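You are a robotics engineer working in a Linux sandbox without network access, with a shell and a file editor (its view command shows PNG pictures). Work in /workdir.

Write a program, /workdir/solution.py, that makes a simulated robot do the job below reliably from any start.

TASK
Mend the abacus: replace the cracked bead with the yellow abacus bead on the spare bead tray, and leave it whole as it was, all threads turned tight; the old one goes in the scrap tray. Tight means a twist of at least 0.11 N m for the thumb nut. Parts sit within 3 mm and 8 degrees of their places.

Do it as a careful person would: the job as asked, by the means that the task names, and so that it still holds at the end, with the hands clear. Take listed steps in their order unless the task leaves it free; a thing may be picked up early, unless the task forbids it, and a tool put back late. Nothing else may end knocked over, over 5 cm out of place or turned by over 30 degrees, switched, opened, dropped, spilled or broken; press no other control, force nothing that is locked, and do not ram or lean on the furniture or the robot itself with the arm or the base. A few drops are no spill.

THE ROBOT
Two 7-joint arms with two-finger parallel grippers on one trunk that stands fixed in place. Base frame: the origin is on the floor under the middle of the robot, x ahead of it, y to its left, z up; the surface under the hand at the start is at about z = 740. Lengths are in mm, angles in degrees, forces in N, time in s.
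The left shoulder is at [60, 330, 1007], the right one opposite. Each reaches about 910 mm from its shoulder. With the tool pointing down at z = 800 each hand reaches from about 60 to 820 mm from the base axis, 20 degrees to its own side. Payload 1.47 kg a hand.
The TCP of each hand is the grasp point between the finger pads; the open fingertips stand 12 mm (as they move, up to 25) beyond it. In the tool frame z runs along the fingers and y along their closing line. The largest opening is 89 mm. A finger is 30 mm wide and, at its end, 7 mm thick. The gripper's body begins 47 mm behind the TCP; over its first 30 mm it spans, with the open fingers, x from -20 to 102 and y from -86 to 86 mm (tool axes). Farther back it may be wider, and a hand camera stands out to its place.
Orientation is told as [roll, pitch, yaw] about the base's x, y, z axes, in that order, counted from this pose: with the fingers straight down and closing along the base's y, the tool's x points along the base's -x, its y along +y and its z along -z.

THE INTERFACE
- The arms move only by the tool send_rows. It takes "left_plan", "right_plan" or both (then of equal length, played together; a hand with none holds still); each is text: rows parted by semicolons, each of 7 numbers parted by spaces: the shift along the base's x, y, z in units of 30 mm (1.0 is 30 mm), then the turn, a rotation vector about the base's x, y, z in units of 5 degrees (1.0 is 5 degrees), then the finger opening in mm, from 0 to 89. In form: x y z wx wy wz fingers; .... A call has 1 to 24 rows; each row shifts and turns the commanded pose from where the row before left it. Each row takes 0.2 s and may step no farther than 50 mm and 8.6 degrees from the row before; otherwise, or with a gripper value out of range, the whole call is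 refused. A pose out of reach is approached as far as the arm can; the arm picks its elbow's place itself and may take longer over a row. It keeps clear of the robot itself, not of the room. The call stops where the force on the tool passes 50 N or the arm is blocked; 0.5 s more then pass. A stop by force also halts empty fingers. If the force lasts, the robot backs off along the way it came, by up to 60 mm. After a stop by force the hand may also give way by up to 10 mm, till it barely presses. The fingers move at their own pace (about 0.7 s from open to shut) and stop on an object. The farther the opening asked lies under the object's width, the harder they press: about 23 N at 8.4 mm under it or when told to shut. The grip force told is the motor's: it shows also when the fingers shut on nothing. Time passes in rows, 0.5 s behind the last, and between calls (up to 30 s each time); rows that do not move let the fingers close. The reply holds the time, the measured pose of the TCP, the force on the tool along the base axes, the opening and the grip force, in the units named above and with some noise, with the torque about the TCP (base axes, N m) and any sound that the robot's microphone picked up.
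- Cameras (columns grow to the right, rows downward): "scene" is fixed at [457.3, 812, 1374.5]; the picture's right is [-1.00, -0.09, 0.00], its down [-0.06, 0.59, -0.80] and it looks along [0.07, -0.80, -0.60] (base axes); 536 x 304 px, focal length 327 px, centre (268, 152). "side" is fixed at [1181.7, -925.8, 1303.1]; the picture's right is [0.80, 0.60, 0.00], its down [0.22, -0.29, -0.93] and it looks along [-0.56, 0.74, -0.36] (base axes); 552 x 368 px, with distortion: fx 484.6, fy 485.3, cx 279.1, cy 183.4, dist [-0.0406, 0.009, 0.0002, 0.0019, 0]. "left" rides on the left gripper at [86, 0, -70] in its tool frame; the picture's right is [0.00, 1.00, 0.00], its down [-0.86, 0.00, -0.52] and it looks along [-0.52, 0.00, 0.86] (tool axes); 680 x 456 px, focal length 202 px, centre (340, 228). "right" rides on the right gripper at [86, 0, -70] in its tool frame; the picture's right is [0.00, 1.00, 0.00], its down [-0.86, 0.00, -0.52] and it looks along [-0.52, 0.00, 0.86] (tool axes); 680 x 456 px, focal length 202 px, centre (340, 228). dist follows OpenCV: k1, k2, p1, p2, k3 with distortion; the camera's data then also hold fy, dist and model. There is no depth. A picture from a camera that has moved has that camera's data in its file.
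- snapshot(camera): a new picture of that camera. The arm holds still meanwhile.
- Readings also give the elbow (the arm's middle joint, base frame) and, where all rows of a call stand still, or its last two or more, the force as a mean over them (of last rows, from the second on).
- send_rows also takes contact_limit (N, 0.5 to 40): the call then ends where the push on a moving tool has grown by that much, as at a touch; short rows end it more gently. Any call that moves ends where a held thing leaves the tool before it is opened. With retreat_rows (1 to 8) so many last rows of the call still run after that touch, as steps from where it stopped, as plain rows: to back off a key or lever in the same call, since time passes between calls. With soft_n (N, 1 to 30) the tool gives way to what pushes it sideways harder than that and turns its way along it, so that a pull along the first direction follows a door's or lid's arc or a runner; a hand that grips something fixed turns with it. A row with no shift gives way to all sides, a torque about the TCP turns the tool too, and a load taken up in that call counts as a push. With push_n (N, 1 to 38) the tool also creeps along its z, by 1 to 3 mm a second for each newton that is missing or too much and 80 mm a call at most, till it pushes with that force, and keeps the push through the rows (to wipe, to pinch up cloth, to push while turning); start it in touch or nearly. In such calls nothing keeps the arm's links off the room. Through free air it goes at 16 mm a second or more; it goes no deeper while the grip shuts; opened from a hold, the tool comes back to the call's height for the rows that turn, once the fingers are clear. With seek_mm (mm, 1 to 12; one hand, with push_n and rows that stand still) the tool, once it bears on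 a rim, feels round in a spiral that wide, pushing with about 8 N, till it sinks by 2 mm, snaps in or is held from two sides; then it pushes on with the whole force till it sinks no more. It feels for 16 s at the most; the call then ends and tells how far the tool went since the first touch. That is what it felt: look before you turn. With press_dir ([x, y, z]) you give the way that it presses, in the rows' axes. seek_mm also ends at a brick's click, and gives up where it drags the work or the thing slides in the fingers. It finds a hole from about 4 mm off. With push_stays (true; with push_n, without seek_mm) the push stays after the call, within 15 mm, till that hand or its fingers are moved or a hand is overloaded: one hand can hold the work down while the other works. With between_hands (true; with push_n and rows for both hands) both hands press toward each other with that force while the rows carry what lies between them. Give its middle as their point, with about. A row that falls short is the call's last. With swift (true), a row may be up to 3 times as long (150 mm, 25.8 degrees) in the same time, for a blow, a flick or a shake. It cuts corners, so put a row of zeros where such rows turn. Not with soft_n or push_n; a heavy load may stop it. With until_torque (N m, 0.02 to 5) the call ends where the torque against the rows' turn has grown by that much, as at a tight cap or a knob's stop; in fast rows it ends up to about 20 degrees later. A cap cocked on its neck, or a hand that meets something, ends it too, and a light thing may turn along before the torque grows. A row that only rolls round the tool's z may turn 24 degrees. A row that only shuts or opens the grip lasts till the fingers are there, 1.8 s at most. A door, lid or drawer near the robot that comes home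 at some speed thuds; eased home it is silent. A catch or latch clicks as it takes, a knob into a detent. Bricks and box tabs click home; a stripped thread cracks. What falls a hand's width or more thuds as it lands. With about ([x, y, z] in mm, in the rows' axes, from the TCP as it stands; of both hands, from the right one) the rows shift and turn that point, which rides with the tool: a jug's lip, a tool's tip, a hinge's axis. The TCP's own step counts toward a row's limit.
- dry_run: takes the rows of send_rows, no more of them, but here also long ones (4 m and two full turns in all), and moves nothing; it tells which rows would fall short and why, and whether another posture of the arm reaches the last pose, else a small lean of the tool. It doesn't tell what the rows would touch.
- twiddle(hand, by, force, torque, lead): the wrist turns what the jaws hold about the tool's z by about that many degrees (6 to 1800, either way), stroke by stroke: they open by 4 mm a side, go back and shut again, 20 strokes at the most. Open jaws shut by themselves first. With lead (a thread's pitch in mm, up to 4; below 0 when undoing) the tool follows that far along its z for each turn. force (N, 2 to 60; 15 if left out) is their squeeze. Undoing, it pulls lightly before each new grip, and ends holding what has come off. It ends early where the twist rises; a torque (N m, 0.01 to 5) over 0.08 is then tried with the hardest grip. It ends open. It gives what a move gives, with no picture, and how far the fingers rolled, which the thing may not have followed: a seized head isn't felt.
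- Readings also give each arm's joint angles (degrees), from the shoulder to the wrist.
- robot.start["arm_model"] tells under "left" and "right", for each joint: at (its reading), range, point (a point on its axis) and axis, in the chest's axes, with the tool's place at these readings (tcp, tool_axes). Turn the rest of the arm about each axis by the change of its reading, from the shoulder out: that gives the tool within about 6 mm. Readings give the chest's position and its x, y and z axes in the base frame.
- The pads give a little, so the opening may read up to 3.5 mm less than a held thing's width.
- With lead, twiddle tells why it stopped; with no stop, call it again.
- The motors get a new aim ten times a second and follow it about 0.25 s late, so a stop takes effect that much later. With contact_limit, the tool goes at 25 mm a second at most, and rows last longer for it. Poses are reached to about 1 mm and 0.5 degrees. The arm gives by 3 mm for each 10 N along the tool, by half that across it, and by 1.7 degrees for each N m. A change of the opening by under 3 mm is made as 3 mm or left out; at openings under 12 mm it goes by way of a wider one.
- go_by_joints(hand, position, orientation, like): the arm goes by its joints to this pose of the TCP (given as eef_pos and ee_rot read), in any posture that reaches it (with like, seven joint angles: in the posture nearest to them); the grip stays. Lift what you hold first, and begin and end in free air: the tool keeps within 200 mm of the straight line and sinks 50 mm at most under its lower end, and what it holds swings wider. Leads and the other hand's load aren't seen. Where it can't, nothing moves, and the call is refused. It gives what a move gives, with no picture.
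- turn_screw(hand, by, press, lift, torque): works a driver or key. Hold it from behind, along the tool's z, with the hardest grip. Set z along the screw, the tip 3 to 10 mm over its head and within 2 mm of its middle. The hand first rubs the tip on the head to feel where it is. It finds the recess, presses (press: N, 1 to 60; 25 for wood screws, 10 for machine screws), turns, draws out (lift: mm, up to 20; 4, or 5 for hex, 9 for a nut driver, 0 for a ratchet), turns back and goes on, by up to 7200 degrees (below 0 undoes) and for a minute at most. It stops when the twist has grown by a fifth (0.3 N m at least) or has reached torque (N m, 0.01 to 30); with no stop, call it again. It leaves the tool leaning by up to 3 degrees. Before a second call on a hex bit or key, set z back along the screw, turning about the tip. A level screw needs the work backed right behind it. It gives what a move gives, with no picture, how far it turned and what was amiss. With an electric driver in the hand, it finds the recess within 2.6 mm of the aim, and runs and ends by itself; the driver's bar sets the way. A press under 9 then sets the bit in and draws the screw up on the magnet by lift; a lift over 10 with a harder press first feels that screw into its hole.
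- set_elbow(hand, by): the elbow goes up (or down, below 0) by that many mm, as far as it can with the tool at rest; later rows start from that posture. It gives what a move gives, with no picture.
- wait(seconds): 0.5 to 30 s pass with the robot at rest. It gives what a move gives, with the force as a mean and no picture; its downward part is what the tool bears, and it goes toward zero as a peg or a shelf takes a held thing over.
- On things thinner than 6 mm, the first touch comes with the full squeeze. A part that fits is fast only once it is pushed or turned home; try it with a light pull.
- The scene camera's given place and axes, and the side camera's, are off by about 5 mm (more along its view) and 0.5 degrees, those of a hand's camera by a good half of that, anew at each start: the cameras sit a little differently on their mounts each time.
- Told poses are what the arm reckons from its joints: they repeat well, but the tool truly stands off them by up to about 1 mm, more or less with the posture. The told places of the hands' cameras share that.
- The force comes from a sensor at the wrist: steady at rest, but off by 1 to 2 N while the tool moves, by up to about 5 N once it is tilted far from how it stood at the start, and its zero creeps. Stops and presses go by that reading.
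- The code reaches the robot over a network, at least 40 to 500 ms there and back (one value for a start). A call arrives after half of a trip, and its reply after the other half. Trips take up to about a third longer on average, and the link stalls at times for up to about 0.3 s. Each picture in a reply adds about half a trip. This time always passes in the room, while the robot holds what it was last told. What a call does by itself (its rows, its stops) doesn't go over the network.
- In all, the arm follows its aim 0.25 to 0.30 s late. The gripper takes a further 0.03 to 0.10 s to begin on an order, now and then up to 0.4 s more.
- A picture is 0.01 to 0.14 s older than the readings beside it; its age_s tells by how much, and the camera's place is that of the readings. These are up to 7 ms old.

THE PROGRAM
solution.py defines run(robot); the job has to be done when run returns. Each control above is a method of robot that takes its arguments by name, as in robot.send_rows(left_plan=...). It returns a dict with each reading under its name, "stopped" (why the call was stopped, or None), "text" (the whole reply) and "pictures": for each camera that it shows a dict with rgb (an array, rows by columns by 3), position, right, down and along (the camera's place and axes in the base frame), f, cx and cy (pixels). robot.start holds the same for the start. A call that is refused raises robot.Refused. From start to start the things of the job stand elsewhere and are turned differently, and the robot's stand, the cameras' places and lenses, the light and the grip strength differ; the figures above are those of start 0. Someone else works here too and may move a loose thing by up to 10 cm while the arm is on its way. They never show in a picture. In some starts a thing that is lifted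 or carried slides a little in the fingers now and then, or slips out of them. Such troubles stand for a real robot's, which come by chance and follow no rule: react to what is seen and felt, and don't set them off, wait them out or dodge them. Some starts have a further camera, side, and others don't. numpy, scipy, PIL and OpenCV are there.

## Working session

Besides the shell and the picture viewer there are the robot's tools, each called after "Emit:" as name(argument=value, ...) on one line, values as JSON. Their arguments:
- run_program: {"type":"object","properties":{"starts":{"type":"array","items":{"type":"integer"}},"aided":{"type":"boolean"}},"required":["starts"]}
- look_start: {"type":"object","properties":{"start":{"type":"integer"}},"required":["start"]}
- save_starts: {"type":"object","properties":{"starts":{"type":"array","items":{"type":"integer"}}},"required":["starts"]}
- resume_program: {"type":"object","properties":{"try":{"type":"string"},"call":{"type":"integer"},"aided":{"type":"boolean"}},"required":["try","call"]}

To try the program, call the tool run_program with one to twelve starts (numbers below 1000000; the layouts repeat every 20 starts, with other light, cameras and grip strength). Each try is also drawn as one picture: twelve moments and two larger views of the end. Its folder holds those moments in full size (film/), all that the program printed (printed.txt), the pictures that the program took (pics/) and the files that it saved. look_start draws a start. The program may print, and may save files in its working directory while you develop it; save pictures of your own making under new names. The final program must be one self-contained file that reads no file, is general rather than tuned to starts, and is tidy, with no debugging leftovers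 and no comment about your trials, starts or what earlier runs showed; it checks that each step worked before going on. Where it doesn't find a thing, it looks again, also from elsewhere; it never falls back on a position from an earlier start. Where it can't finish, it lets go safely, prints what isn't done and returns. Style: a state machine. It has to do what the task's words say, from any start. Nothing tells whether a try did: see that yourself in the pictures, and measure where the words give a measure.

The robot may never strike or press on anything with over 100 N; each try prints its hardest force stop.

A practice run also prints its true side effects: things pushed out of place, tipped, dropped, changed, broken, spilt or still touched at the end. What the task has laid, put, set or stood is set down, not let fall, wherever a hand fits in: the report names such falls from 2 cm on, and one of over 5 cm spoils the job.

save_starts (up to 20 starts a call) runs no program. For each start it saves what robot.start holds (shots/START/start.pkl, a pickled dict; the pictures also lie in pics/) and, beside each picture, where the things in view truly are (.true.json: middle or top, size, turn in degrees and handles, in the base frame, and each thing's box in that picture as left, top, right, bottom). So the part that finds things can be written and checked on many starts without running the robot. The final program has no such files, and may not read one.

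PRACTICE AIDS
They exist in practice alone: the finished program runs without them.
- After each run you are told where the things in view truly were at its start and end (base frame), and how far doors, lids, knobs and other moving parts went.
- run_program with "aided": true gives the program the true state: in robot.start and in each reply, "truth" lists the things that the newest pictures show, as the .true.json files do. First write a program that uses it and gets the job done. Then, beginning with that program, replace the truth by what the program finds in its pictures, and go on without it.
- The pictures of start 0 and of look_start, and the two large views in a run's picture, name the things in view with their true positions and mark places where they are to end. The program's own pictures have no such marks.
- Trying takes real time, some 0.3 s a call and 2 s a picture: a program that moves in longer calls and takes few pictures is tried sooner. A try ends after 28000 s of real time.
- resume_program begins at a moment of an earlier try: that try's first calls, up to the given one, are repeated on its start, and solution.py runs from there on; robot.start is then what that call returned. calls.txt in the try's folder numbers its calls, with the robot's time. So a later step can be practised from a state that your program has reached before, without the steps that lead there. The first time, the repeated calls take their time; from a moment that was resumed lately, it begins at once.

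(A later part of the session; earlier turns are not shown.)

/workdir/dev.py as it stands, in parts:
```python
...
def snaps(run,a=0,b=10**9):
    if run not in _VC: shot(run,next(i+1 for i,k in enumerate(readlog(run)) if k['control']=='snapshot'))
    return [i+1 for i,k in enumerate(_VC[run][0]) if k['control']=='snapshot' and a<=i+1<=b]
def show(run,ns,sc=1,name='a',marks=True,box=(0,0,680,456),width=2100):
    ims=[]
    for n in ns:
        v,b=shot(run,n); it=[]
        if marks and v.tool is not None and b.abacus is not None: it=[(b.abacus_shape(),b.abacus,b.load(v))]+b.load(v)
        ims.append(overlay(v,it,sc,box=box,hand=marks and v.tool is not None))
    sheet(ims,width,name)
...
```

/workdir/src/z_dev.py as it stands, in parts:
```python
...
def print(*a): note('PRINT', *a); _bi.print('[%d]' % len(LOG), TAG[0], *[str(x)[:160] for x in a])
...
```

```bash
cd /workdir && sed -n 520,620p src/h_job.py && cat src/e_arm.py
```

```text
    def set_down(self, part, foot, heading):
        arm = self.arm
        point, heading, tilt = tool_for(part, foot, heading)
        arm.travel(point + 45 * UP, heading, tilt)
        if not arm.slide(at_height(point, max(point[2], TABLE + fingertip(part.width)) + 9)):
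            raise Setback(f'something is in the way of the {part.name}')
        if not arm.feel(point - 14 * UP, step=2.5):
            raise Setback(f'the {part.name} did not touch down')
        self.let_go(part, Place.TABLE)
        part.pose.p[2] = foot[2]

    def set_load_down(self):
        self.part = self.bench.held
        if self.part:
            self.park()

    def lower_onto(self, part, level):
        """Lower the held part till it rests with the TCP at about that level, slowly past the tips of the rods."""
        arm = self.arm
        above = lambda: arm.pose.p[2] - level
        for goal, step, catches in ((max(RAIL_SEAT - part.seat[2], 4), 2.0, 4), (4, 4.5, 3), (-8, 1.5, 2)):
            while above() > goal + 1.5 and arm.feel(at_height(arm.aim.p, level + goal), step=step):
                if above() < (2 if catches else 6):
                    return
                if not catches:
                    raise Setback(f'the {part.name} stopped {above():.0f} mm short')
                arm.ease_down()
                catches -= 1
        raise Setback(f'the {part.name} did not come to rest')

    def wind_nut(self, angle):
        self.undone = np.clip(self.undone + angle, 0.0, THREAD_ANGLE)
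        self.bench.nut.seat[2] = NUT_SEAT + self.undone / 360

    def nut_lifts(self):
        """Whether the gripped nut follows a light pull; one that should be free is coaxed past a rub."""
        arm, resting = self.arm, self.arm.pose.p
        if not arm.feel(resting + 8 * UP, 2.5, 1.5):
            return True
        return (arm.pose.p[2] > resting[2] + 1.4 or self.undone == THREAD_ANGLE) and arm.slide(resting + 8 * UP)

    def start_nut(self):
        """Give the nut its first turn, and make sure that the thread has caught it."""
        self.arm.roll(-STROKE, push_n=3)
        self.arm.relax()
        self.wind_nut(-STROKE)
        if self.nut_lifts():
            self.wind_nut(STROKE)
            raise Setback('the thread has not caught the nut')

    def regrip_nut(self, angle):
        """Open, turn the empty hand, and grip the nut again at its present height."""
        arm, nut = self.arm, self.bench.nut
        arm.fingers(nut.width + 11)
        if arm.roll(angle, rise=self.bench.seat(nut)[2] + nut.grip_height + 1 - arm.pose.p[2]):
            raise Setback('the open fingers met something at the nut')
        zero = arm.read('wrist_torque')[2]
        arm.grasp(nut.width)
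        return zero

    def tighten(self):
        """Turn the seated nut on in small steps; tells whether the twist reached and held its mark."""
        arm = self.arm
        zero = self.regrip_nut(30 * round((arm.facing(arm.aim.p) + 30 - arm.heading) / 30) or 30)
        twist = lambda: arm.read('wrist_torque')[2] - zero
        for count in range(16):
            arm.roll(-2.0, push_n=5)
            if count == 3 and twist() < 0.05:
                break
            if twist() > TIGHT_TWIST:
                self.link.call('wait', seconds=0.5)
                if twist() > TIGHT_TWIST - 0.03:
                    return True
        return False

    def carry_abacus(self, shift):
        """Lift the whole abacus a little by its nut and set it down shifted."""
        bench, handle = self.bench, LowBead('thumb nut', nut_shape(), 'black', 0, NUT_SEAT + 12)
        handle.width, handle.seat_opening = Nut.width, Nut.opening
        places = [bench.seat(handle, CLEAR_OF_RODS + 30) + offset for offset in (0, shift)]
        self.use(self.choose(lambda arm: all(arm.reaches(place, arm.facing(place), handle.tilt) for place in places)))
        arm = self.arm
        self.grip_on_abacus(handle, arm.facing(bench.abacus.p))
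        start, before = arm.aim.p, bench.abacus
        try:
            arm.move(start + 10 * UP, step=3)
            if arm.feel(start + shift + 10 * UP, limit=4):
                raise Setback('the abacus met something')
            arm.feel(start + shift - 6 * UP, limit=5.5, step=1.5)
        finally:
            bench.abacus = before.shifted(at_height(arm.pose.p - start, 0))
            self.fetched = self.fetched + bench.abacus.p - before.p
        arm.fingers(handle.seat_opening)
        arm.slide(arm.aim.p + 25 * UP)
        self.look_at_abacus(arm.look())


def run(robot):
    Job(robot).run()


# ---------------------------------------------------------------- the arms

class Setback(Exception):
    """A step went wrong; it may be tried again."""


class Slipped(Setback):
    """The held part has left the fingers."""


SHOULDERS = {'left': np.array([60.0, 330.0, 1007.0]), 'right': np.array([60.0, -330.0, 1007.0])}
TRAVEL = TABLE + 245
REACH_MARGIN = 12.0
WRIST_RANGE = 150.0


def tool_axes(heading, tilt=0.0):
    """The hand's camera sits on the side of the heading; tilt leans the fingertips that way."""
    return turn([0, 0, heading]) @ turn([0, -tilt, 0]) @ np.diag([1.0, -1.0, -1.0])


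def spare_reach(side, point, heading=0.0, tilt=0.0):
    """How much farther the arm could stretch with its TCP there."""
    axis = tool_axes(heading, tilt)[:, 2]
    wrist = np.asarray(point) - 247 * axis - SHOULDERS[side]
    along = wrist @ axis
    across = np.linalg.norm(wrist - along[..., None] * axis, axis=-1)
    return 649 - np.hypot(along, across - 76)


class Link:
    """The robot and its newest readings."""

    def __init__(self, robot):
        self.robot, self.readings = robot, dict(robot.start)

    def call(self, control, **arguments):
        try:
            reply = getattr(self.robot, control)(**arguments)
        except self.robot.Refused as refusal:
            raise Setback(f'{control} was refused: {refusal}')
        self.readings.update(reply)
        return reply


class Arm:
    """One arm.  Rows are relative, so it keeps track of the pose that the robot was last told: its aim."""

    def __init__(self, link, side):
        self.link, self.side, self.outward = link, side, np.sign(SHOULDERS[side][1])
        self.grip, self.load_width, self.unloaded = 89.0, None, np.zeros(3)
        self.mount, self.calibrated, self.rounds = np.zeros(6), False, 0
        self.aim = self.pose

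    def read(self, name):
        return np.array(self.link.readings[f'{self.side}_{name}'], float)

    @property
    def pose(self):
        axes = Rotation.from_euler('xyz', self.read('ee_rot'), degrees=True).as_matrix()
        return Pose(self.read('eef_pos'), axes @ np.diag([-1.0, 1.0, -1.0]))

    @property
    def gap(self):
        return float(self.read('finger_gap'))

    @property
    def heading(self):
        """Not wrapped: it tells how far the wrist is wound."""
        wound = self.facing(self.aim.p) + self.read('joint angles')[6] * self.outward
        return wound + wrap(bearing(self.aim.R[:, 1]) + 90 - wound)

    @property
    def tilt(self):
        return np.degrees(np.arcsin(self.aim.R[2, 0]))

    @property
    def awkward(self):
        """Whether the elbow has swung far to one side, from where the arm may run into the end of a joint."""
        joints = self.read('joint angles')
        return abs(joints[2]) > (30 if joints[1] < 0 else 70 if abs(joints[6]) < 100 else 100)

    def facing(self, point):
        return bearing(np.asarray(point) - SHOULDERS[self.side])

    def unwound(self, heading, point):
        """That heading, as the wrist best takes it at that point."""
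        return self.facing(point) + wrap(heading - self.facing(point))

    def reaches(self, point, heading=0.0, tilt=0.0):
        return spare_reach(self.side, point, heading, tilt) > REACH_MARGIN

    def within_reach(self, point, heading, tilt=0.0):
        """That point, or the nearest one towards the shoulder that the arm reaches."""
        point = np.array(point, float)
        for _ in range(4):
            point -= max(REACH_MARGIN - spare_reach(self.side, point, heading, tilt), 0) * towards(self.facing(point))
        return point

    def send(self, rows, **options):
        """Send rows of shift, turn and opening; tells why they were stopped, or None."""
        plan = ';'.join(' '.join(f'{value:.5f}' for value in (*(shift / 30), *(rotvec / 5), grip))
                        for shift, rotvec, grip in rows)
        stopped = self.link.call('send_rows', **{f'{self.side}_plan': plan}, **options)['stopped']
        if self.load_width and self.gap < self.load_width - 5:
            self.aim, self.load_width = self.pose, None
            raise Slipped('the part slipped out of the fingers')
        return stopped

    def drive(self, point=None, heading=None, tilt=None, step=35.0, **options):
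        """Send a move that is straight as far as the arm's reach allows; tells why it was stopped, or None."""
        start, angles = self.aim, np.array([self.heading, self.tilt])
        shift = np.zeros(3) if point is None else np.asarray(point, float) - start.p
        swing = np.array([0 if heading is None else heading - angles[0], 0 if tilt is None else tilt - angles[1]])
        count = int(np.ceil(max(1, np.linalg.norm(shift) / step, np.linalg.norm(swing) / 8)))
        poses = [start]
        for share in np.arange(1, count + 1) / count:
            place, lean = start.p + share * shift, angles + share * swing
            poses.append(Pose(self.within_reach(place, *lean) if share < 1 and place[2] > TRAVEL - 20 else place,
                              tool_axes(*lean) if swing.any() else start.R))
        rows = [(b.p - a.p, Rotation.from_matrix(b.R @ a.R.T).as_rotvec(degrees=True), self.grip)
                for a, b in zip(poses, poses[1:])]
        for first in range(0, count, 24):
            stopped = self.send(rows[first:first + 24], **options)
            if stopped:
                self.aim = self.pose
                if "row's line" in stopped and shift.any() and not swing.any():
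                    self.aim = start.shifted(shift * ((self.pose.p - start.p) @ shift) / (shift @ shift))
                return stopped
        self.aim = poses[-1]
        return None

    def move(self, point=None, heading=None, tilt=None, step=35.0):
        """A move through free air, which has to arrive."""
        stopped = self.drive(point, heading, tilt, step)
        miss = self.pose.p - self.aim.p
        twist = Rotation.from_matrix(self.pose.R @ self.aim.R.T).as_rotvec(degrees=True)
        if stopped or np.linalg.norm(miss) > 6 or np.linalg.norm(twist) > 3:
            self.aim = self.pose
            raise Setback(f'the {self.side} arm did not get there: {stopped or "out of reach"}')
        self.aim = Pose(self.aim.p + 0.3 * miss, turn(0.3 * twist) @ self.aim.R)

    def feel(self, point, limit=3.0, step=4.5):
        """A slow move that ends at a touch; tells whether it touched."""
        touched = self.drive(point, step=step, contact_limit=limit) is not None
        if not touched and np.linalg.norm(self.pose.p - self.aim.p) > 6:
            self.aim = self.pose
            raise Setback(f'the {self.side} arm fell short')
        return touched

    def slide(self, point):
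        """A slow move that goes on past a light rub; tells whether it arrived."""
        return any(not self.feel(point, limit) for limit in (3.0, 3.5, 4.0))

    def ease_down(self):
        """Press down and give way to the sides, so that a part caught on the tip of a rod centres itself."""
        self.send([(np.zeros(3), np.zeros(3), self.grip)] * 5, push_n=5, soft_n=1, press_dir=[0, 0, -1])
        self.aim = self.pose

    def roll(self, angle, rise=0.0, step=23.9, **options):
        """Turn the hand about the vertical, anticlockwise as seen from above; tells whether it was stopped."""
        count = int(np.ceil(abs(angle) / step))
        rows = [(rise / count * UP, angle / count * UP, self.grip)] * count
        if abs(rise) > 1:
            rows = [(rise * UP, 0 * UP, self.grip)] + [(0 * UP, *row[1:]) for row in rows]
        stopped = self.send(rows, **options)
        self.aim = Pose(self.aim.p + rise * UP, turn(angle * UP) @ self.aim.R)
        if stopped or options:
            self.aim = self.pose
        return stopped is not None

    def fingers(self, opening):
        self.load_width = None
        if opening != self.grip:
            self.grip = float(opening)
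            self.send([(np.zeros(3), np.zeros(3), self.grip)])

    def grasp(self, width):
        self.unloaded = self.read('contact_force')
        self.fingers(0)
        if abs(self.gap - width) > 3:
            raise Setback(f'the fingers shut to {self.gap:.0f} mm instead of {width:.0f}')
        self.load_width = width

    def relax(self):
        """Yield to the sideways pull of a fixed thing in the fingers."""
        pull = at_height(self.read('contact_force') - self.unloaded, 0)
        if np.linalg.norm(pull) > 1.2:
            self.drive(self.aim.p + 0.3 * pull)

    def rise(self, height=TRAVEL):
        if self.aim.p[2] < height - 3:
            self.move(self.within_reach(at_height(self.aim.p, height), self.heading, self.tilt))

    def travel(self, point, heading, tilt=0.0):
        """Go to a point by way of a height that clears the abacus."""
        if apart(point, self.aim.p) > 12 or abs(heading - self.heading) > 6 or abs(tilt - self.tilt) > 4:
            self.rise()
            if self.awkward:
                self.square_up(point)
            self.move(self.within_reach(at_height(point, max(TRAVEL, point[2])), heading, tilt), heading, tilt)
        if np.linalg.norm(self.aim.p - point) > 1 or abs(heading - self.heading) + abs(tilt - self.tilt) > 0.5:
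            self.move(point, heading, tilt)

    def square_up(self, point):
        """Take the posture with the elbow above the line from the shoulder to the hand, if there is a way to it."""
        self.rise(1070)
        facing = self.facing(point)
        point = self.within_reach(at_height(point, 1070), facing) - 30 * towards(facing)
        for ahead in (0, -30, -60):
            with suppress(Setback):
                self.link.call('go_by_joints', hand=self.side, position=(point + ahead * towards(facing)).tolist(),
                               orientation=[0, 0, wrap(facing + 180)], like=[-facing * self.outward, 20, 0, 90, 0, 70, 0])
                self.aim = self.pose
                return

    def rest(self):
        """Get out of the other arm's way."""
        point = np.array([390, 500 * self.outward, 1070])
        self.rise(1070)
        self.move(point, np.clip(self.heading, self.facing(point) - 140, self.facing(point) + 140), 0.0)

    def look(self):
        picture = self.link.call('snapshot', camera=self.side)['pictures'][self.side]
        return View(picture, self.mount, self.pose, self.gap)

    def look_from(self, point, heading, tilt):
        self.travel(self.within_reach(point, heading, tilt), heading, tilt)
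        return self.look()

    def look_over(self, point, heading, tilt):
        """A look at a place on the table from above, with the fingers not in the way."""
        return self.look_from(at_height(point, TRAVEL) - (20 + 3 * tilt) * towards(heading), heading, tilt)

    def look_around(self):
        """Views that together show all of the table within this arm's reach, each round from other places."""
        ahead, aside = [(0, 0), (90, -70), (-20, 90)][self.rounds % 3]
        self.rounds += 1
        for x, y in ((450, -170), (410, 120), (430, 380), (410, 600)):
            point = np.array([x + ahead, (y + aside) * self.outward, 1060.0])
            yield self.look_from(point, 0.7 * self.facing(point), 25)
```

```bash
cd /workdir && cat src/d_parts.py src/f_bench.py src/g_plan.py
```

```text
# ---------------------------------------------------------------- the parts

TRAY_FLOOR = 4.0


class Place(Enum):
    ABACUS, HAND, TABLE, SCRAP_TRAY, UNKNOWN = range(5)


class Part:
    """A loose part.  Its frame has the origin in the middle of its foot; the fingers close along its x."""
    tilt, overhang, swing = 0.0, 0.0, 0.0
    turns = (90.0, -90.0)     # the hand's headings against the abacus with which it can be gripped there
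    stations = (0.0,)         # where along it the hand has to fit when it lies on the table

    def __init__(self, name, shape, colour, y, z, place=Place.ABACUS):
        self.name, self.shape, self.colour, self.place = name, shape, colour, place
        self.seat = np.array([0.0, y, z])
        self.pose = None      # where it was last known to lie
        self.in_hand = None   # its pose in the tool frame
        self.spot = None      # the place on the table that is kept for it
        self.turn = None      # the one of its turns with which it was taken off

    @property
    def seat_opening(self):
        return self.opening

    @property
    def level(self):
        """The height of what it lies on."""
        return TABLE + TRAY_FLOOR if self.pose is None else self.pose.p[2]

    @property
    def bite(self):
        """How far it could slide down before it left the fingertips."""
        return (fingertip(self.width) - self.in_hand(self.shoulder * UP)[2]) / np.cos(np.radians(self.tilt))

    def on_seat(self):
        return [solid.shifted(self.seat) for solid in self.shape]

    def tcp(self, foot, heading):
        """Where the TCP has to be to grip it."""
        return foot + self.grip_height * UP - self.overhang * towards(heading)

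    def hand_around(self, heading):
        """The open hand's points, from the part's foot."""
        return np.vstack([Pose(self.tcp(station * towards(heading), heading), tool_axes(heading, self.tilt))(
            hand_points(self.opening)) for station in self.stations])

    def outline(self, pose):
        """The room that it takes on the table."""
        return pose(circle(24, 0, 0, 12))

    def headings(self, pose):
        """The headings with which it can be taken from the table, and what speaks against each."""
        return [(heading, 0) for heading in np.arange(-180.0, 180.0, 15.0)]


class Nut(Part):
    width, shoulder, opening, grip_height = 27.6, NUT_HEIGHT, 44.0, 31.0

    def search(self, view, grid, covers):
        return search_round(view, grid, covers, self.colour, 14, self.level + 19)


class Bead(Part):
    width, shoulder, opening = 35.0, 12.8, 52.0

    def search(self, view, grid, covers):
        return search_round(view, grid, covers, self.colour, 18, self.level + 9)


class RedBead(Bead):
    """It is gripped deeply, with the fingertips on either side of the bar that it lies on."""
    grip_height = 19.5

    def headings(self, pose):
        return Bar.headings(self, pose) if pose.p[2] > TABLE + BAR_HEIGHT / 2 else super().headings(pose)


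class LowBead(Bead):
    """It sits so far down its rod that the hand has to lean, with the fingers between the neighbouring beads."""
    tilt, overhang, grip_height, seat_opening = 35.0, 4.6, 30.0, 41.7
    turns = (0.0, 180.0)


class Bar(Part):
    width, shoulder, opening, grip_height, swing = 28.0, BAR_HEIGHT, 46.0, 26.0, 4.0

    def search(self, view, grid, covers):
        return search_bar(view, grid, covers, self.colour)

    def outline(self, pose):
        fingers = box_corners((-32, 32), (min(self.stations) - 15, max(self.stations) + 15), (0,))
        return pose(np.vstack([box_corners((-14, 14), np.linspace(-110, 110, 15), (0,)), fingers]))

    def headings(self, pose):
        return [(pose.yaw + 90, 0), (pose.yaw - 90, 15)]


class Rail(Bar):
    """While it lies on the table, the red beads are kept on it."""
    stations = (72.0, 25.0, -25.0)


# ---------------------------------------------------------------- what is known of the bench

NUT_SEAT, THREAD_LENGTH = RAIL_SEAT + BAR_HEIGHT, 6.5
CLEAR_OF_RODS = THREAD_TIP + 8


class Bench:
    """Where everything is, kept up to date from the pictures."""

    def __init__(self):
        low_seat = BASE_TOP + 3 * BEAD_HEIGHT
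        self.nut = Nut('thumb nut', nut_shape(), 'black', 0, NUT_SEAT)
        self.rail = Rail('top rail', bar_shape(3.6, 3.6), 'warm', 0, RAIL_SEAT)
        self.beam = Bar('beam', bar_shape(4.3, 7), 'pale', 0, BEAM_SEAT)
        self.reds = [RedBead(f'{name} red bead', bead_shape('red'), 'red', y, BEAM_SEAT + BAR_HEIGHT)
                     for name, y in (('first', ROD_PITCH), ('second', 0), ('third', -ROD_PITCH))]
        self.cracked = LowBead('cracked bead', bead_shape('yellow'), 'yellow', 0, low_seat)
        self.spare = LowBead('spare bead', bead_shape('yellow'), 'yellow', 0, low_seat, Place.UNKNOWN)
        self.upper_parts = [self.nut, self.rail, *self.reds, self.beam]
        self.parts = self.upper_parts + [self.cracked, self.spare]
        self.frame, self.bounds = frame_shape(), abacus_bounds()
        self.abacus = self.scrap_tray = None
        self.map = TableMap()

    def at(self, *places):
        return [part for part in self.parts if part.place in places]

    @property
    def held(self):
        return next(iter(self.at(Place.HAND)), None)

    def seat(self, part, height=None):
        return self.abacus(part.seat if height is None else at_height(part.seat, height))

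    def abacus_shape(self, without=None):
        return self.frame + [solid for part in self.at(Place.ABACUS) if part is not without for solid in part.on_seat()]

    def load(self, view):
        return [(part.shape, view.tool * part.in_hand) for part in self.at(Place.HAND)]

    def lying(self, without=None):
        return [(part.shape, part.pose) for part in self.at(Place.TABLE, Place.SCRAP_TRAY) if part is not without]

    def covers(self, view, without=None):
        return [(self.bounds, self.abacus)] + self.load(view) + self.lying(without)

    def chart(self, view):
        self.map.update(view, self.abacus, [(self.bounds, self.abacus)] + self.load(view), self.lying())

    def room(self, part=None, tray=None, abacus=True):
        """The free space for that part, with the places kept for the others taken."""
        outlines = [other.outline(other.pose if other.place is Place.TABLE else other.spot) for other in self.parts
                    if other is not part and (other.place is Place.TABLE or other.spot is not None)]
        if tray is None and self.scrap_tray is not None:
            outlines.append(self.scrap_tray + circle(60, 0, 0, 12))
        return self.map.room(self.abacus if abacus else None, outlines, tray)

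    def measure_abacus(self, view, rough=None):
        """Bring the abacus's pose up to date; tells whether the view shows it near the place expected."""
        shapes = [self.abacus_shape()]
        shapes += [shapes[0] + part.on_seat() for part in self.at(Place.UNKNOWN) if part.pose is not None]
        start, covers = Pose.upright(at_height((rough or self.abacus).p, TABLE), (rough or self.abacus).yaw), self.load(view)
        for searches in ([] if rough else [[(4, 2)]]) + [[(25, 7), (6, 2)]]:
            for shape in shapes:
                pose = start
                for reach, swing in searches:
                    pose = capture([view], shape, pose, reach, swing, covers)
                pose, share = fit([view], shape, pose, (5, 5, 1, 0, 0, 3), covers)
                if share > 0.6:
                    self.abacus = pose
                    return True
        return False

    def measure_held(self, view):
        """Bring the held part's pose in the hand up to date, if the view shows it well enough."""
        part = self.held
        if part is None:
            return
        pose, doubt = view.tool * part.in_hand, (1, 2 if part.tilt else 0.5, 4, 1 + part.swing, 0, part.swing / 4)
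        found = fit([view], part.shape, pose, doubt)
        for enough, reach, axes in ((0.8, 10, (2, 3)), (0.6, 5, (1, 2, 3)), (0.6, 12, (1, 2, 3))):
            if found[1] < enough:
                rough = capture([view], part.shape, pose, reach, part.swing * reach / 5, axes=axes)
                other = fit([view], part.shape, rough, doubt)
                found = other if other[1] > found[1] + 0.1 else found
        if found[1] > 0.45:
            part.in_hand = view.tool.inverse() * found[0]

    def refine(self, part, views, pose, reach):
        """The exact pose of a part that lies near that one, and how well the last view shows it.
        Its height can only be told from more than one view."""
        covers = self.covers(views[-1], without=part)
        pose = capture(views[-1:], part.shape, pose, reach, part.swing, covers)
        pose, _ = fit(views, part.shape, pose, (3, 3, 5 if views[1:] else 0.5, 0, 0, part.swing), covers)
        return pose, support(views[-1:], part.shape, pose, covers)

    def measure_lying(self, part, views, reach):
        """Bring a lying part's pose up to date; tells whether the last view shows it near the place expected."""
        ray, found = part.pose.p - views[0].camera.p, (None, 0.0)
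        for lift in (0, -12, 12, 24) if views[1:] else (0,):
            if found[1] < 0.7 and part.level + lift > TABLE - 5:
                other = self.refine(part, views, part.pose.shifted(ray * lift / ray[2]), reach)
                found = other if other[1] > found[1] else found
        if found[1] > 0.5:
            part.pose = found[0]
        return found[1] > 0.5

    def sight(self, part, view, centre, reach):
        """Look for a part round that point; tells whether it was found.  The spare is first known by its white tray."""
        yaw, covers, found = part.pose.yaw if part.pose else 0.0, self.covers(view, without=part), []
        for rough in part.search(view, Grid.around(centre, reach, 2.0), covers):
            if part.pose is None or apart(rough.p, part.pose.p) < 10:
                rough.p[2] = part.level
            pose, share = self.refine(part, [view], rough, 6)
            ground = pose(circle(29, 0, 0))
            white = sample(view.colour('pale'), view.project(ground[view.shows(ground, covers)]))
            near = any(spare_reach(side, pose.p + 30 * UP, bearing(pose.p - shoulder), 35) > 0
                       for side, shoulder in SHOULDERS.items())
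            if near and (share > 0.68 if part.pose else share > 0.75 and white.sum() > 0.65 * max(len(white), 12)):
                found.append((share - apart(pose.p, centre) / 5000, pose))
        if found:
            pose = max(found, key=lambda candidate: candidate[0])[1]
            part.pose = Pose.upright(pose.p, yaw + (wrap(pose.yaw - yaw, 180) if isinstance(part, Bar) else 0))
            scrapped = part is self.cracked and apart(pose.p, self.scrap_tray) < 55
            part.place = Place.SCRAP_TRAY if scrapped else Place.TABLE
        return bool(found)

    def sight_scrap_tray(self, view):
        found = search_scrap_tray(view, [(self.bounds, self.abacus)] + self.load(view))
        if found is not None:
            self.scrap_tray = found
        return found is not None

    def height_over_seat(self, part, view):
        """How far above its seat the view shows the part, or None if it is not there."""
        covers = [(self.abacus_shape(without=part), self.abacus)]
        heights = np.arange(-3.0, 5.1, 0.5)
        edge_sets = [Edges(view, part.shape, Pose(self.seat(part) + z * UP, self.abacus.R), 2, covers) for z in heights]
        scores = [edges.nearest(np.zeros(len(edges.points)), 1.0)[1].sum() / max(len(edges.points), 8)
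                  for edges in edge_sets]
        best = int(np.argmax(scores))
        agree = edge_sets[best].agreement()
        return float(heights[best]) if agree.sum() > 0.5 * max(len(agree), 8) else None


# ---------------------------------------------------------------- choosing grips and places

def seat_heading(bench, arm, part):
    """The heading with which that arm serves the part's seat, or None."""
    foot, options = bench.seat(part, CLEAR_OF_RODS), []
    for turn_angle in part.turns:
        heading = arm.unwound(bench.abacus.yaw + turn_angle, foot)
        wound = abs(heading - arm.facing(foot))
        if wound < WRIST_RANGE - 15 - part.tilt and arm.reaches(part.tcp(foot, heading), heading, part.tilt):
            options.append((turn_angle != part.turn, wound, heading))
    return min(options)[2] if options else None


def table_heading(arm, part, pose, room, least=0.0):
    """The heading that leaves that arm's hand most room at a part lying there, or None."""
    options = []
    for heading, penalty in part.headings(pose):
        heading = arm.unwound(heading, pose.p)
        wound = abs(heading - arm.facing(pose.p))
        if wound < WRIST_RANGE - 15 - part.tilt and arm.reaches(part.tcp(pose.p, heading) + 60 * UP, heading, part.tilt):
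            clearances = room.clearances(part.hand_around(heading), pose.p[None]).clip(max=25)
            if clearances.min() >= least:
                options.append((clearances.min() + clearances[1:].sum() / 2 - wound / 20 - penalty, heading))
    return max(options)[1] if options else None


def spot_clearance(part, room, places, heading):
    outline = part.outline(Pose.upright(np.zeros(3), heading - 90))
    return np.minimum(room.clearance(np.vstack([outline, part.hand_around(heading)]), places),
                      room.inland(outline, places) - 20)


def free_spot(bench, arms, part, room):
    """A place near the abacus where the first arm can set the part down, and where all can take it up."""
    places = Grid((250, 900), (-750, 950), 12.0).points(TABLE).reshape(-1, 3)
    places = places[(room.clearance(np.zeros((1, 3)), places) > 20) & (room.inland(np.zeros((1, 3)), places) > 30)]
    headings, costs = np.arange(-135.0, 136.0, 15.0), []
    for arm in arms:
        away = places - SHOULDERS[arm.side]
        cost = np.full((len(headings), len(places)), np.inf)
        for row, heading in zip(cost, headings):
            wound = np.abs(heading - bearing(away.T))
            stretch = np.min([spare_reach(arm.side, part.tcp(places + station * towards(heading), heading) + 60 * UP,
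                                          heading, part.tilt) for station in part.stations], axis=0)
            usable = (wound < 100 - part.tilt) & (stretch > 35) & (np.hypot(*away.T[:2]) > 350 + 3 * part.tilt)
            if usable.any():
                clearance = spot_clearance(part, room, places[usable], heading)
                row[usable] = np.where(clearance > 8, wound[usable] / 10 - 3 * np.minimum(clearance, 20), np.inf)
        costs.append(cost)
    total = costs[0] + sum(cost.min(axis=0) for cost in costs[1:]) + np.linalg.norm(places - bench.abacus.p, axis=1) / 8 \
        - np.minimum(room.inland(np.zeros((1, 3)), places), 160) / 5
    if not np.isfinite(total).any():
        raise Setback(f'there is no room to set the {part.name} down')
    heading, place = np.unravel_index(total.argmin(), total.shape)
    return Pose.upright(places[place], headings[heading] - 90)


def tool_for(part, foot, heading):
    """The TCP, heading and tilt that stand the held part upright at foot, turned as that heading means it to be."""
    up = part.in_hand.R[:, 2]
    tilt = np.degrees(np.arctan2(up[0], -up[2]))
    heading += wrap(heading - 90 - Pose(foot, tool_axes(heading, tilt) @ part.in_hand.R).yaw, 180)
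    return foot - tool_axes(heading, tilt) @ part.in_hand.p, heading, tilt


def free_shift(bench, cost_of):
    """The cheapest shift of the abacus that ends on free table; cost_of prices an array of shifts."""
    shifts = Grid.around(np.zeros(2), 160, 4.0).points(0.0).reshape(-1, 3)
    base = box_corners((-40, 0, 40), np.linspace(-110, 110, 12), (0,)) @ bench.abacus.R.T
    room, places = bench.room(abacus=False), bench.abacus.p + shifts
    cost = np.where((room.clearance(base, places) > 6) & (room.inland(base, places) > 3), cost_of(shifts), np.inf)
    return shifts[cost.argmin()] if np.isfinite(cost).any() else None
```

```bash
cd /workdir && cat src/z_dev.py; cat calls.py; python3 calls.py 019_start4 66 104; awk -F'[][ ]' '$2>=60 && $2<=130' runs/019_start4/notes.txt
```

```text
# ---- development hooks
import pickle as _pk, time as _tm, traceback as _tb, builtins as _bi
LOG = []; TAG = ['']; NOTES = []; MOUNTS = {}; JOB = []; T0 = _tm.time()
_call = Link.call
def _logged(self, control, **arguments):
    t = _tm.time()
    if len(LOG) > 1300 or t - T0 > 6000: raise RuntimeError('dev budget')
    reply = _call(self, control, **arguments)
    pics = {c: {k: v for k, v in p.items() if k != 'rgb'} for c, p in reply.get('pictures', {}).items()}
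    bench = None
    if control == 'snapshot' and JOB:
        b = JOB[0].bench; P = lambda p: None if p is None else (p.p.copy(), p.R.copy())
        bench = dict(abacus=P(b.abacus), tray=b.scrap_tray, parts=[(p.place.name, P(p.pose), P(p.in_hand), p.seat.copy(), P(p.spot)) for p in b.parts])
    LOG.append(dict(control=control, args=arguments, reply={k: v for k, v in reply.items() if k != 'pictures' and not k.startswith(('left_', 'right_', 'chest'))}, pics=pics, tag=TAG[0], wall=_tm.time() - t, bench=bench,
                    read={k: v for k, v in self.readings.items() if k.startswith(('left_', 'right_', 'clock'))}, mounts=dict(MOUNTS)))
    if len(LOG) % 100 == 0: _save()
    return reply
Link.call = _logged
_look = Arm.look
def _looked(self):
    MOUNTS[self.side] = self.mount
    return _look(self)
Arm.look = _looked
def _save():
    _pk.dump(LOG, open('log.pkl', 'wb')); open('notes.txt', 'w').write('\n'.join(NOTES) + '\n')
def note(*a): NOTES.append('[%d %.0fs] ' % (len(LOG), LOG[-1]['read']['clock'] if LOG else 0) + ' '.join(map(str, a)))
def print(*a): note('PRINT', *a); _bi.print('[%d]' % len(LOG), TAG[0], *[str(x)[:160] for x in a])
np.set_printoptions(precision=1, suppress=True, linewidth=200)
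def _wrap_state(name):
    f = getattr(Job, name)
    def g(self):
        TAG[0] = name + ':' + (self.part.name if self.part else ''); note('==', TAG[0], self.arm and self.arm.side, 'wall %.0f' % (_tm.time() - T0))
        return f(self)
    setattr(Job, name, g)
for _s in State:
    if _s.name not in ('DONE', 'PLAN'): _wrap_state(_s.name.lower())
_fit = fit; LAST = [0]
def fit(*a, **k):
    r = _fit(*a, **k); LAST[0] = r[1]; return r
def _wrap(cls, name, show):
    f = getattr(cls, name)
    def g(self, *a, **k):
        r = f(self, *a, **k); t = show(self, a, r)
        if t is not None and t is not False: note('  ', name, t)
        return r
    setattr(cls, name, g)
_wrap(Bench, 'measure_abacus', lambda b, a, r: '%s %s %.1f s%.2f' % (r, b.abacus.p, b.abacus.yaw, LAST[0]) if b.abacus else r)
_wrap(Bench, 'measure_held', lambda b, a, r: b.held and '%s %s bite %.0f s%.2f' % (b.held.in_hand.p, Rotation.from_matrix(b.held.in_hand.R.T @ tool_axes(90, b.held.tilt).T).as_rotvec(degrees=True), b.held.bite, LAST[0]))
_wrap(Bench, 'refine', lambda b, a, r: '%s %s %.1f s%.2f' % (a[0].name, r[0].p, r[0].yaw, r[1]))
_wrap(Bench, 'sight_scrap_tray', lambda b, a, r: b.scrap_tray if r else r)
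_wrap(Bench, 'height_over_seat', lambda b, a, r: (a[0].name, r))
_wrap(Job, 'calibrate_camera', lambda j, a, r: (j.arm.side, j.arm.mount.round(2).tolist(), j.bench.abacus.p))
_wrap(Job, 'lower_onto', lambda j, a, r: 'off %s F%s' % (j.arm.pose.p[2] - a[1], j.arm.read('contact_force')))
_wrap(Arm, 'feel', lambda m, a, r: '%s to %s at %s F%s' % (r, np.asarray(a[0]), m.pose.p, m.read('contact_force')))
_wrap(Arm, 'ease_down', lambda m, a, r: 'EASE at %s rot %s F%s' % (m.pose.p, m.read('ee_rot'), m.read('contact_force')))
_wrap(Arm, 'square_up', lambda m, a, r: 'SQUARE %s' % m.read('joint angles'))
_wrap(Job, 'nut_lifts', lambda j, a, r: 'LIFTS %s undone %.0f' % (r, j.undone))
_wrap(Arm, 'roll', lambda m, a, r: '%.0f %s at %s hd %.0f F%s Tz %.2f' % (a[0], r, m.pose.p, m.heading, m.read('contact_force'), m.read('wrist_torque')[2]))
def run(robot):
    JOB.append(Job(robot))
    try: JOB[0].run()
    except Exception: _bi.print(_tb.format_exc()[-900:])
    _bi.print('calls', len(LOG), 'clock', LOG[-1]['read']['clock'], 'wall %.0f' % (_tm.time() - T0)); _save()
import sys,pickle,numpy as np
np.set_printoptions(precision=1,suppress=True,linewidth=220)
L=pickle.load(open(f'runs/{sys.argv[1]}/log.pkl','rb')); a,b=int(sys.argv[2]),int(sys.argv[3])
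for n in range(a,min(b,len(L))+1):
    k=L[n-1]; A=k['args']; h='right' if 'right_plan' in A or A.get('hand')=='right' or A.get('camera')=='right' else 'left'
    if k['control']=='wait': h=hh
    hh=h; r=k['read']; s=''
    if k['control']=='send_rows':
        R=np.array([[float(x) for x in q.split()] for q in A[h+'_plan'].split(';')]); s='%dr d%s w%s g%.0f'%(len(R),R[:,:3].sum(0)*30,R[:,3:6].sum(0)*5,R[-1,6])
    o={x:y for x,y in A.items() if x not in('left_plan','right_plan','camera','hand','like','position','orientation')}
    print(n,k['control'][:4],s,o or '','->',np.array(r[h+'_eef_pos']),np.array(r[h+'_ee_rot']),'F',np.array(r[h+'_contact_force']),'Tz%.2f'%r[h+'_wrist_torque'][2],'gap',r[h+'_finger_gap'],np.array(r[h+'_joint angles']).round().astype(int) if len(sys.argv)>4 else '',(k['reply']['stopped'] or '')[:110])
66 send 6r d[0. 0. 8.] w[0. 0. 0.] g0 {'contact_limit': 2.5} -> [547.6 177.7 948.3] [ -0.1  -0.1 -47.1] F [ 0.7 -0.7 -0.2] Tz0.00 gap 27.5  stopped in row 4 (left hand): the force on the tool changed by as much as was asked; the commanded pose now li
67 send 1r d[0. 0. 0.] w[0. 0. 0.] g39  -> [547.6 177.7 948.3] [ -0.1  -0.1 -47.1] F [-0.1  0.   0.3] Tz-0.01 gap 38.0  
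68 send 13r d[ 0.   0.  -0.5] w[   0.    0. -300.] g39  -> [547.6 178.6 948.2] [-0.2 -0.1 12.3] F [-0.1 -0.3  0.2] Tz-0.01 gap 38.0  
69 send 1r d[0. 0. 0.] w[0. 0. 0.] g0  -> [547.8 177.8 948.4] [-0.2 -0.1 12.8] F [ 0.6 -1.8  0.3] Tz-0.03 gap 27.5  
70 send 13r d[0. 0. 0.] w[  0.   0. 300.] g0 {'push_n': 3} -> [547.6 177.8 948.6] [  0.1  -0.2 -47.1] F [ 0.5 -1.4  3.4] Tz-0.03 gap 27.5  
71 send 1r d[ 0.2 -0.3  0. ] w[0. 0. 0.] g0  -> [547.7 177.8 948.6] [  0.   -0.1 -47.1] F [-0.5 -0.9  4.2] Tz-0.02 gap 27.5  
72 send 6r d[-0.1  0.3  8. ] w[0. 0. 0.] g0 {'contact_limit': 2.5} -> [548.1 178.7 955.1] [  0.1  -0.1 -47.2] F [ 0.2 -0.3  0. ] Tz-0.01 gap 27.5  
73 send 7r d[ 0.   0.  30.1] w[0. 0. 0.] g0 {'contact_limit': 3.0} -> [547.5 178.9 985.2] [  0.1  -0.1 -47.2] F [ 0.2 -0.3 -0.5] Tz-0.01 gap 27.5  
74 send 1r d[0. 0. 0.] w[0. 0. 0.] g33  -> [547.6 178.9 985.1] [  0.1  -0.1 -47.2] F [ 0.4 -0.2  0. ] Tz-0.01 gap 32.8  
75 wait  {'seconds': 1} -> [547.6 178.9 985.1] [  0.1  -0.1 -47.2] F [ 0.2 -0.1 -0.4] Tz-0.01 gap 32.8  
76 send 1r d[ 0.6 -0.8 -0.1] w[0. 0. 0.] g33  -> [547.9 177.4 985.5] [  0.1  -0.1 -47.2] F [ 0.  -0.4  0.2] Tz-0.02 gap 32.8  
77 snap   -> [547.9 177.4 985.5] [  0.1  -0.1 -47.2] F [ 0.  -0.4  0.2] Tz-0.02 gap 32.8  
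78 send 1r d[0. 0. 0.] w[0. 0. 0.] g44  -> [547.9 177.6 985.4] [  0.1  -0.1 -47.2] F [ 0.1 -0.3  0.2] Tz-0.01 gap 43.9  
79 send 24r d[-0.2  0.5  4.4] w[  -0.     0.  -189.5] g44  -> [548.4 177.8 989.7] [  0.   -0.1 123.1] F [ 0.4 -0.1 -0.1] Tz-0.01 gap 43.9  
80 send 14r d[-0.1  0.3  2.6] w[  -0.     0.  -110.5] g44  -> [548.3 177.9 993. ] [ 0.  -0.1 12.7] F [ 0.2 -0.2  0.3] Tz-0.02 gap 43.9  
81 snap   -> [548.3 177.9 993. ] [ 0.  -0.1 12.7] F [ 0.2 -0.2  0.3] Tz-0.02 gap 43.9  
82 send 1r d[ -0.4  -0.5 -20.2] w[-0.   0.   0.1] g44  -> [547.2 177.4 972.6] [ 0.  -0.1 12.8] F [-0.3  0.1  0. ] Tz0.00 gap 43.9  
83 snap   -> [547.2 177.4 972.6] [ 0.  -0.1 12.8] F [-0.3  0.1  0. ] Tz0.00 gap 43.9  
84 send 1r d[ 0.1  0.  -2.2] w[-0.  0.  0.] g44  -> [547.4 177.4 970. ] [ 0.  -0.1 12.8] F [ 0.  -0.1  0.1] Tz-0.02 gap 43.9  
85 send 6r d[  0.    0.1 -23. ] w[0. 0. 0.] g44 {'contact_limit': 3.0} -> [547.6 177.1 947. ] [ 0.  -0.1 12.8] F [ 0.5 -0.3  0.3] Tz-0.01 gap 43.9  
86 snap   -> [547.6 177.1 947. ] [ 0.  -0.1 12.8] F [ 0.5 -0.3  0.3] Tz-0.01 gap 43.9  
87 send 1r d[0. 0. 0.] w[0. 0. 0.] g0  -> [547.5 177.5 947.1] [ 0.  -0.1 12.8] F [-0.2  1.   0.4] Tz0.00 gap 27.5  
88 send 13r d[0. 0. 0.] w[  0.   0. 300.] g0 {'push_n': 3} -> [550.  178.9 945.6] [ -0.1   0.1 -47. ] F [3.5 1.9 3.9] Tz-0.14 gap 26.5  
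89 send 1r d[0.9 0.7 0. ] w[0. 0. 0.] g0  -> [550.  178.9 945.6] [ -0.1   0.1 -46.9] F [2.2 1.9 3.9] Tz-0.08 gap 26.5  
90 send 6r d[-0.9 -0.7  8. ] w[0. 0. 0.] g0 {'contact_limit': 2.5} -> [550.  179.  945.6] [ -0.1   0.2 -46.8] F [2.5 1.1 0.8] Tz-0.11 gap 26.5  stopped in row 3 (left hand): the force on the tool changed by as much as was asked; the commanded pose now li
91 send 2r d[-0.9 -0.6  7.9] w[0. 0. 0.] g0 {'contact_limit': 3.0} -> [548.9 177.5 947.1] [ -0.1   0.  -47.3] F [ 1.1 -1.5  0.2] Tz0.00 gap 26.5  stopped in row 2 (left hand): the force on the tool changed by as much as was asked; the commanded pose now li
92 send 2r d[-0.7 -0.5  6.1] w[0. 0. 0.] g0 {'contact_limit': 3.5} -> [548.2 176.9 952.5] [  0.    0.1 -47.3] F [ 0.  -0.2 -0.3] Tz-0.02 gap 26.5  
93 send 2r d[0.  0.  5.5] w[0. 0. 0.] g0 {'contact_limit': 3.0} -> [547.7 177.  958.2] [ -0.1   0.2 -47.3] F [ 0.2 -0.3  0. ] Tz-0.01 gap 25.9  
94 send 1r d[ 0.   0.  25.9] w[0. 0. 0.] g0  -> [547.9 176.8 984.2] [ -0.1   0.2 -47.3] F [ 0.  -0.2 -0.3] Tz0.00 gap 25.9  
95 send 19r d[  65.3 -119.1    0.2] w[  -0.    -0.  -147.9] g0  -> [613.   57.8 985. ] [  0.    0.1 165. ] F [ 0.3 -0.1  0. ] Tz-0.01 gap 25.9  
96 snap   -> [613.   57.8 985. ] [  0.    0.1 165. ] F [ 0.3 -0.1  0. ] Tz-0.01 gap 25.9  
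97 send 1r d[19.  -4.5  0. ] w[-0.  -0.1 -0.3] g0  -> [631.2  53.2 983.6] [  0.    0.  164.5] F [-0.1 -0.2 -0.1] Tz-0.01 gap 25.9  
98 send 5r d[   0.6    0.3 -158.8] w[-0.  -0.   0.1] g0  -> [632.2  53.6 825.3] [ -0.1   0.1 164.6] F [ 0.1 -0.1  0.5] Tz-0.01 gap 25.9  
99 send 8r d[  0.3   0.2 -35.9] w[0. 0. 0.] g0 {'contact_limit': 3.0} -> [631.8  53.4 789.1] [  0.    0.  164.6] F [ 0.4  0.  -0.4] Tz-0.01 gap 25.9  
100 send 10r d[  0.   0. -23.] w[0. 0. 0.] g0 {'contact_limit': 3.0} -> [632.   53.6 769.8] [  0.    0.  164.6] F [ 0.  -0.2  0.6] Tz-0.01 gap 25.9  stopped in row 10 (left hand): the force on the tool changed by as much as was asked; the commanded pose now l
101 send 1r d[0. 0. 0.] w[0. 0. 0.] g44  -> [632.   53.6 769.8] [  0.    0.  164.6] F [0.2 0.1 0.5] Tz-0.01 gap 43.6  
102 send 5r d[ 0.  0. 22.] w[0. 0. 0.] g44 {'contact_limit': 3.0} -> [631.8  53.8 792. ] [  0.    0.  164.6] F [ 0.3 -0.2 -0.5] Tz-0.01 gap 43.6  
103 send 5r d[  0.    0.  168.2] w[0. 0. 0.] g44  -> [631.6  52.9 958.9] [  0.    0.  164.5] F [ 0.  -0.2 -0.7] Tz-0.01 gap 43.6  
104 send 1r d[0. 0. 0.] w[0. 0. 0.] g46  -> [632.   53.3 959.6] [  0.    0.1 164.6] F [ 0.3 -0.3  0. ] Tz-0.01 gap 46.8  
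[60 106s]    roll 300 False at [547.5 177.9 946.7] hd 133 F[ 0.8 -0.4  2.8] Tz -0.02
[61 108s]    feel True to [547.5 177.9 954.7] at [547.4 177.9 946.8] F[ 1.  -0.4 -0.5]
[61 108s]    nut_lifts LIFTS False undone 1800
[63 112s]    roll -300 False at [546.6 178.3 946.9] hd -167 F[0.  0.1 0. ] Tz 0.00
[65 116s]    roll 300 False at [547.6 177.7 948.3] hd 133 F[ 0.4 -0.9  4.1] Tz -0.03
[66 118s]    feel True to [547.6 177.7 956.3] at [547.6 177.7 948.3] F[ 0.7 -0.7 -0.2]
[66 118s]    nut_lifts LIFTS False undone 2100
[68 122s]    roll -300 False at [547.6 178.6 948.2] hd -167 F[-0.1 -0.3  0.2] Tz -0.01
[70 127s]    roll 300 False at [547.6 177.8 948.6] hd 133 F[ 0.5 -1.4  3.4] Tz -0.03
[72 129s]    feel False to [547.7 177.8 956.6] at [548.1 178.7 955.1] F[ 0.2 -0.3  0. ]
[72 129s]    nut_lifts LIFTS True undone 2340
[73 131s]    feel False to [547.7 177.8 986.7] at [547.5 178.9 985.2] F[ 0.2 -0.3 -0.5]
[75 134s] DROP ('unscrew', 'thumb nut') 38.08542490393961
[75 134s] PRINT unscrew: practice drop
[75 134s] == recover:thumb nut left wall 542
[75 134s] == locate:thumb nut left wall 542
[77 135s]    measure_abacus True [547.7 178.6 739.7] -17.7 s0.87
[77 135s]    height_over_seat ('thumb nut', 0.0)
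[77 135s] == unscrew:thumb nut left wall 543
[81 145s]    measure_abacus True [547.4 177.9 739.7] -17.6 s0.89
[83 146s]    measure_abacus True [547.5 177.8 739.6] -17.6 s0.88
[85 149s]    feel False to [547.5 177.8 947.1] at [547.6 177.1 947. ] F[ 0.5 -0.3  0.3]
[86 149s]    measure_abacus True [547.6 177.9 739.9] -17.6 s0.87
[88 154s]    roll 300 False at [550.  178.9 945.6] hd 133 F[3.5 1.9 3.9] Tz -0.14
[90 156s]    feel True to [550.  178.9 953.6] at [550.  179.  945.6] F[2.5 1.1 0.8]
[91 157s]    feel True to [550.  178.9 953.6] at [548.9 177.5 947.1] F[ 1.1 -1.5  0.2]
[92 158s]    feel False to [550.  178.9 953.6] at [548.2 176.9 952.5] F[ 0.  -0.2 -0.3]
[92 158s]    nut_lifts LIFTS True undone 2340
[93 159s]    feel False to [550.  178.9 959.1] at [547.7 177.  958.2] F[ 0.2 -0.3  0. ]
[93 159s] == park:thumb nut left wall 659
[96 164s]    measure_held [ 0.8  0.1 40.8] [ 0.1 -0.  -0.3] bite 9 s0.61
[99 169s]    feel False to [633.1  54.3 789.8] at [631.8  53.4 789.1] F[ 0.4  0.  -0.4]
[100 172s]    feel True to [633.1  54.3 766.8] at [632.   53.6 769.8] F[ 0.  -0.2  0.6]
[102 174s]    feel False to [632.   53.6 791.8] at [631.8  53.8 792. ] F[ 0.3 -0.2 -0.5]
[103 176s] == take_off:top rail left wall 676
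[108 182s]    measure_abacus False [547.6 177.9 739.9] -17.6 s0.25
[108 182s] PRINT take_off: the abacus has moved
[108 182s] == recover:top rail left wall 680
[109 183s] == find_abacus: left wall 681
[111 186s]    measure_abacus False [547.6 177.9 739.9] -17.6 s0.24
[115 188s]    measure_abacus True [536.9 191.  740.1] 91.7 s0.92
[115 188s] == take_off:top rail left wall 687
[118 190s]    measure_abacus True [536.6 190.7 739.6] 91.8 s0.98
[120 191s]    measure_abacus True [536.6 191.1 739.3] 91.8 s0.98
[122 194s]    feel False to [536.6 191.1 923.3] at [537.3 191.2 922.6] F[ 0.3 -0.3  0.2]
[123 194s]    measure_abacus True [536.9 190.8 739.7] 91.8 s0.97
[125 198s]    feel False to [536.6 191.1 951.7] at [537.2 191.4 952.2] F[ 0.1 -0.3 -0.4]
[127 200s] DROP ('take_off', 'top rail') 28.908071598854924
[127 200s] PRINT take_off: practice drop
[127 200s] == recover:top rail left wall 716
[128 202s]    feel False to [537.2 191.4 962. ] at [536.9 191.5 962. ] F[0.6 0.  0.1]
[129 202s] == locate:top rail left wall 718
[130 202s]    measure_abacus True [537.4 190.4 739.9] 91.7 s0.97
[130 202s]    height_over_seat ('top rail', 0.0)
[130 202s] == take_off:top rail left wall 719
```

```bash
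cd /workdir && python3 -c "
from dev import *
print(snaps('019_start4',70,100))
show('019_start4',snaps('019_start4',70,100)[:6],sc=2,box=(170,120,510,456),marks=False)
"
```

```text
[77, 81, 83, 86, 96]
```

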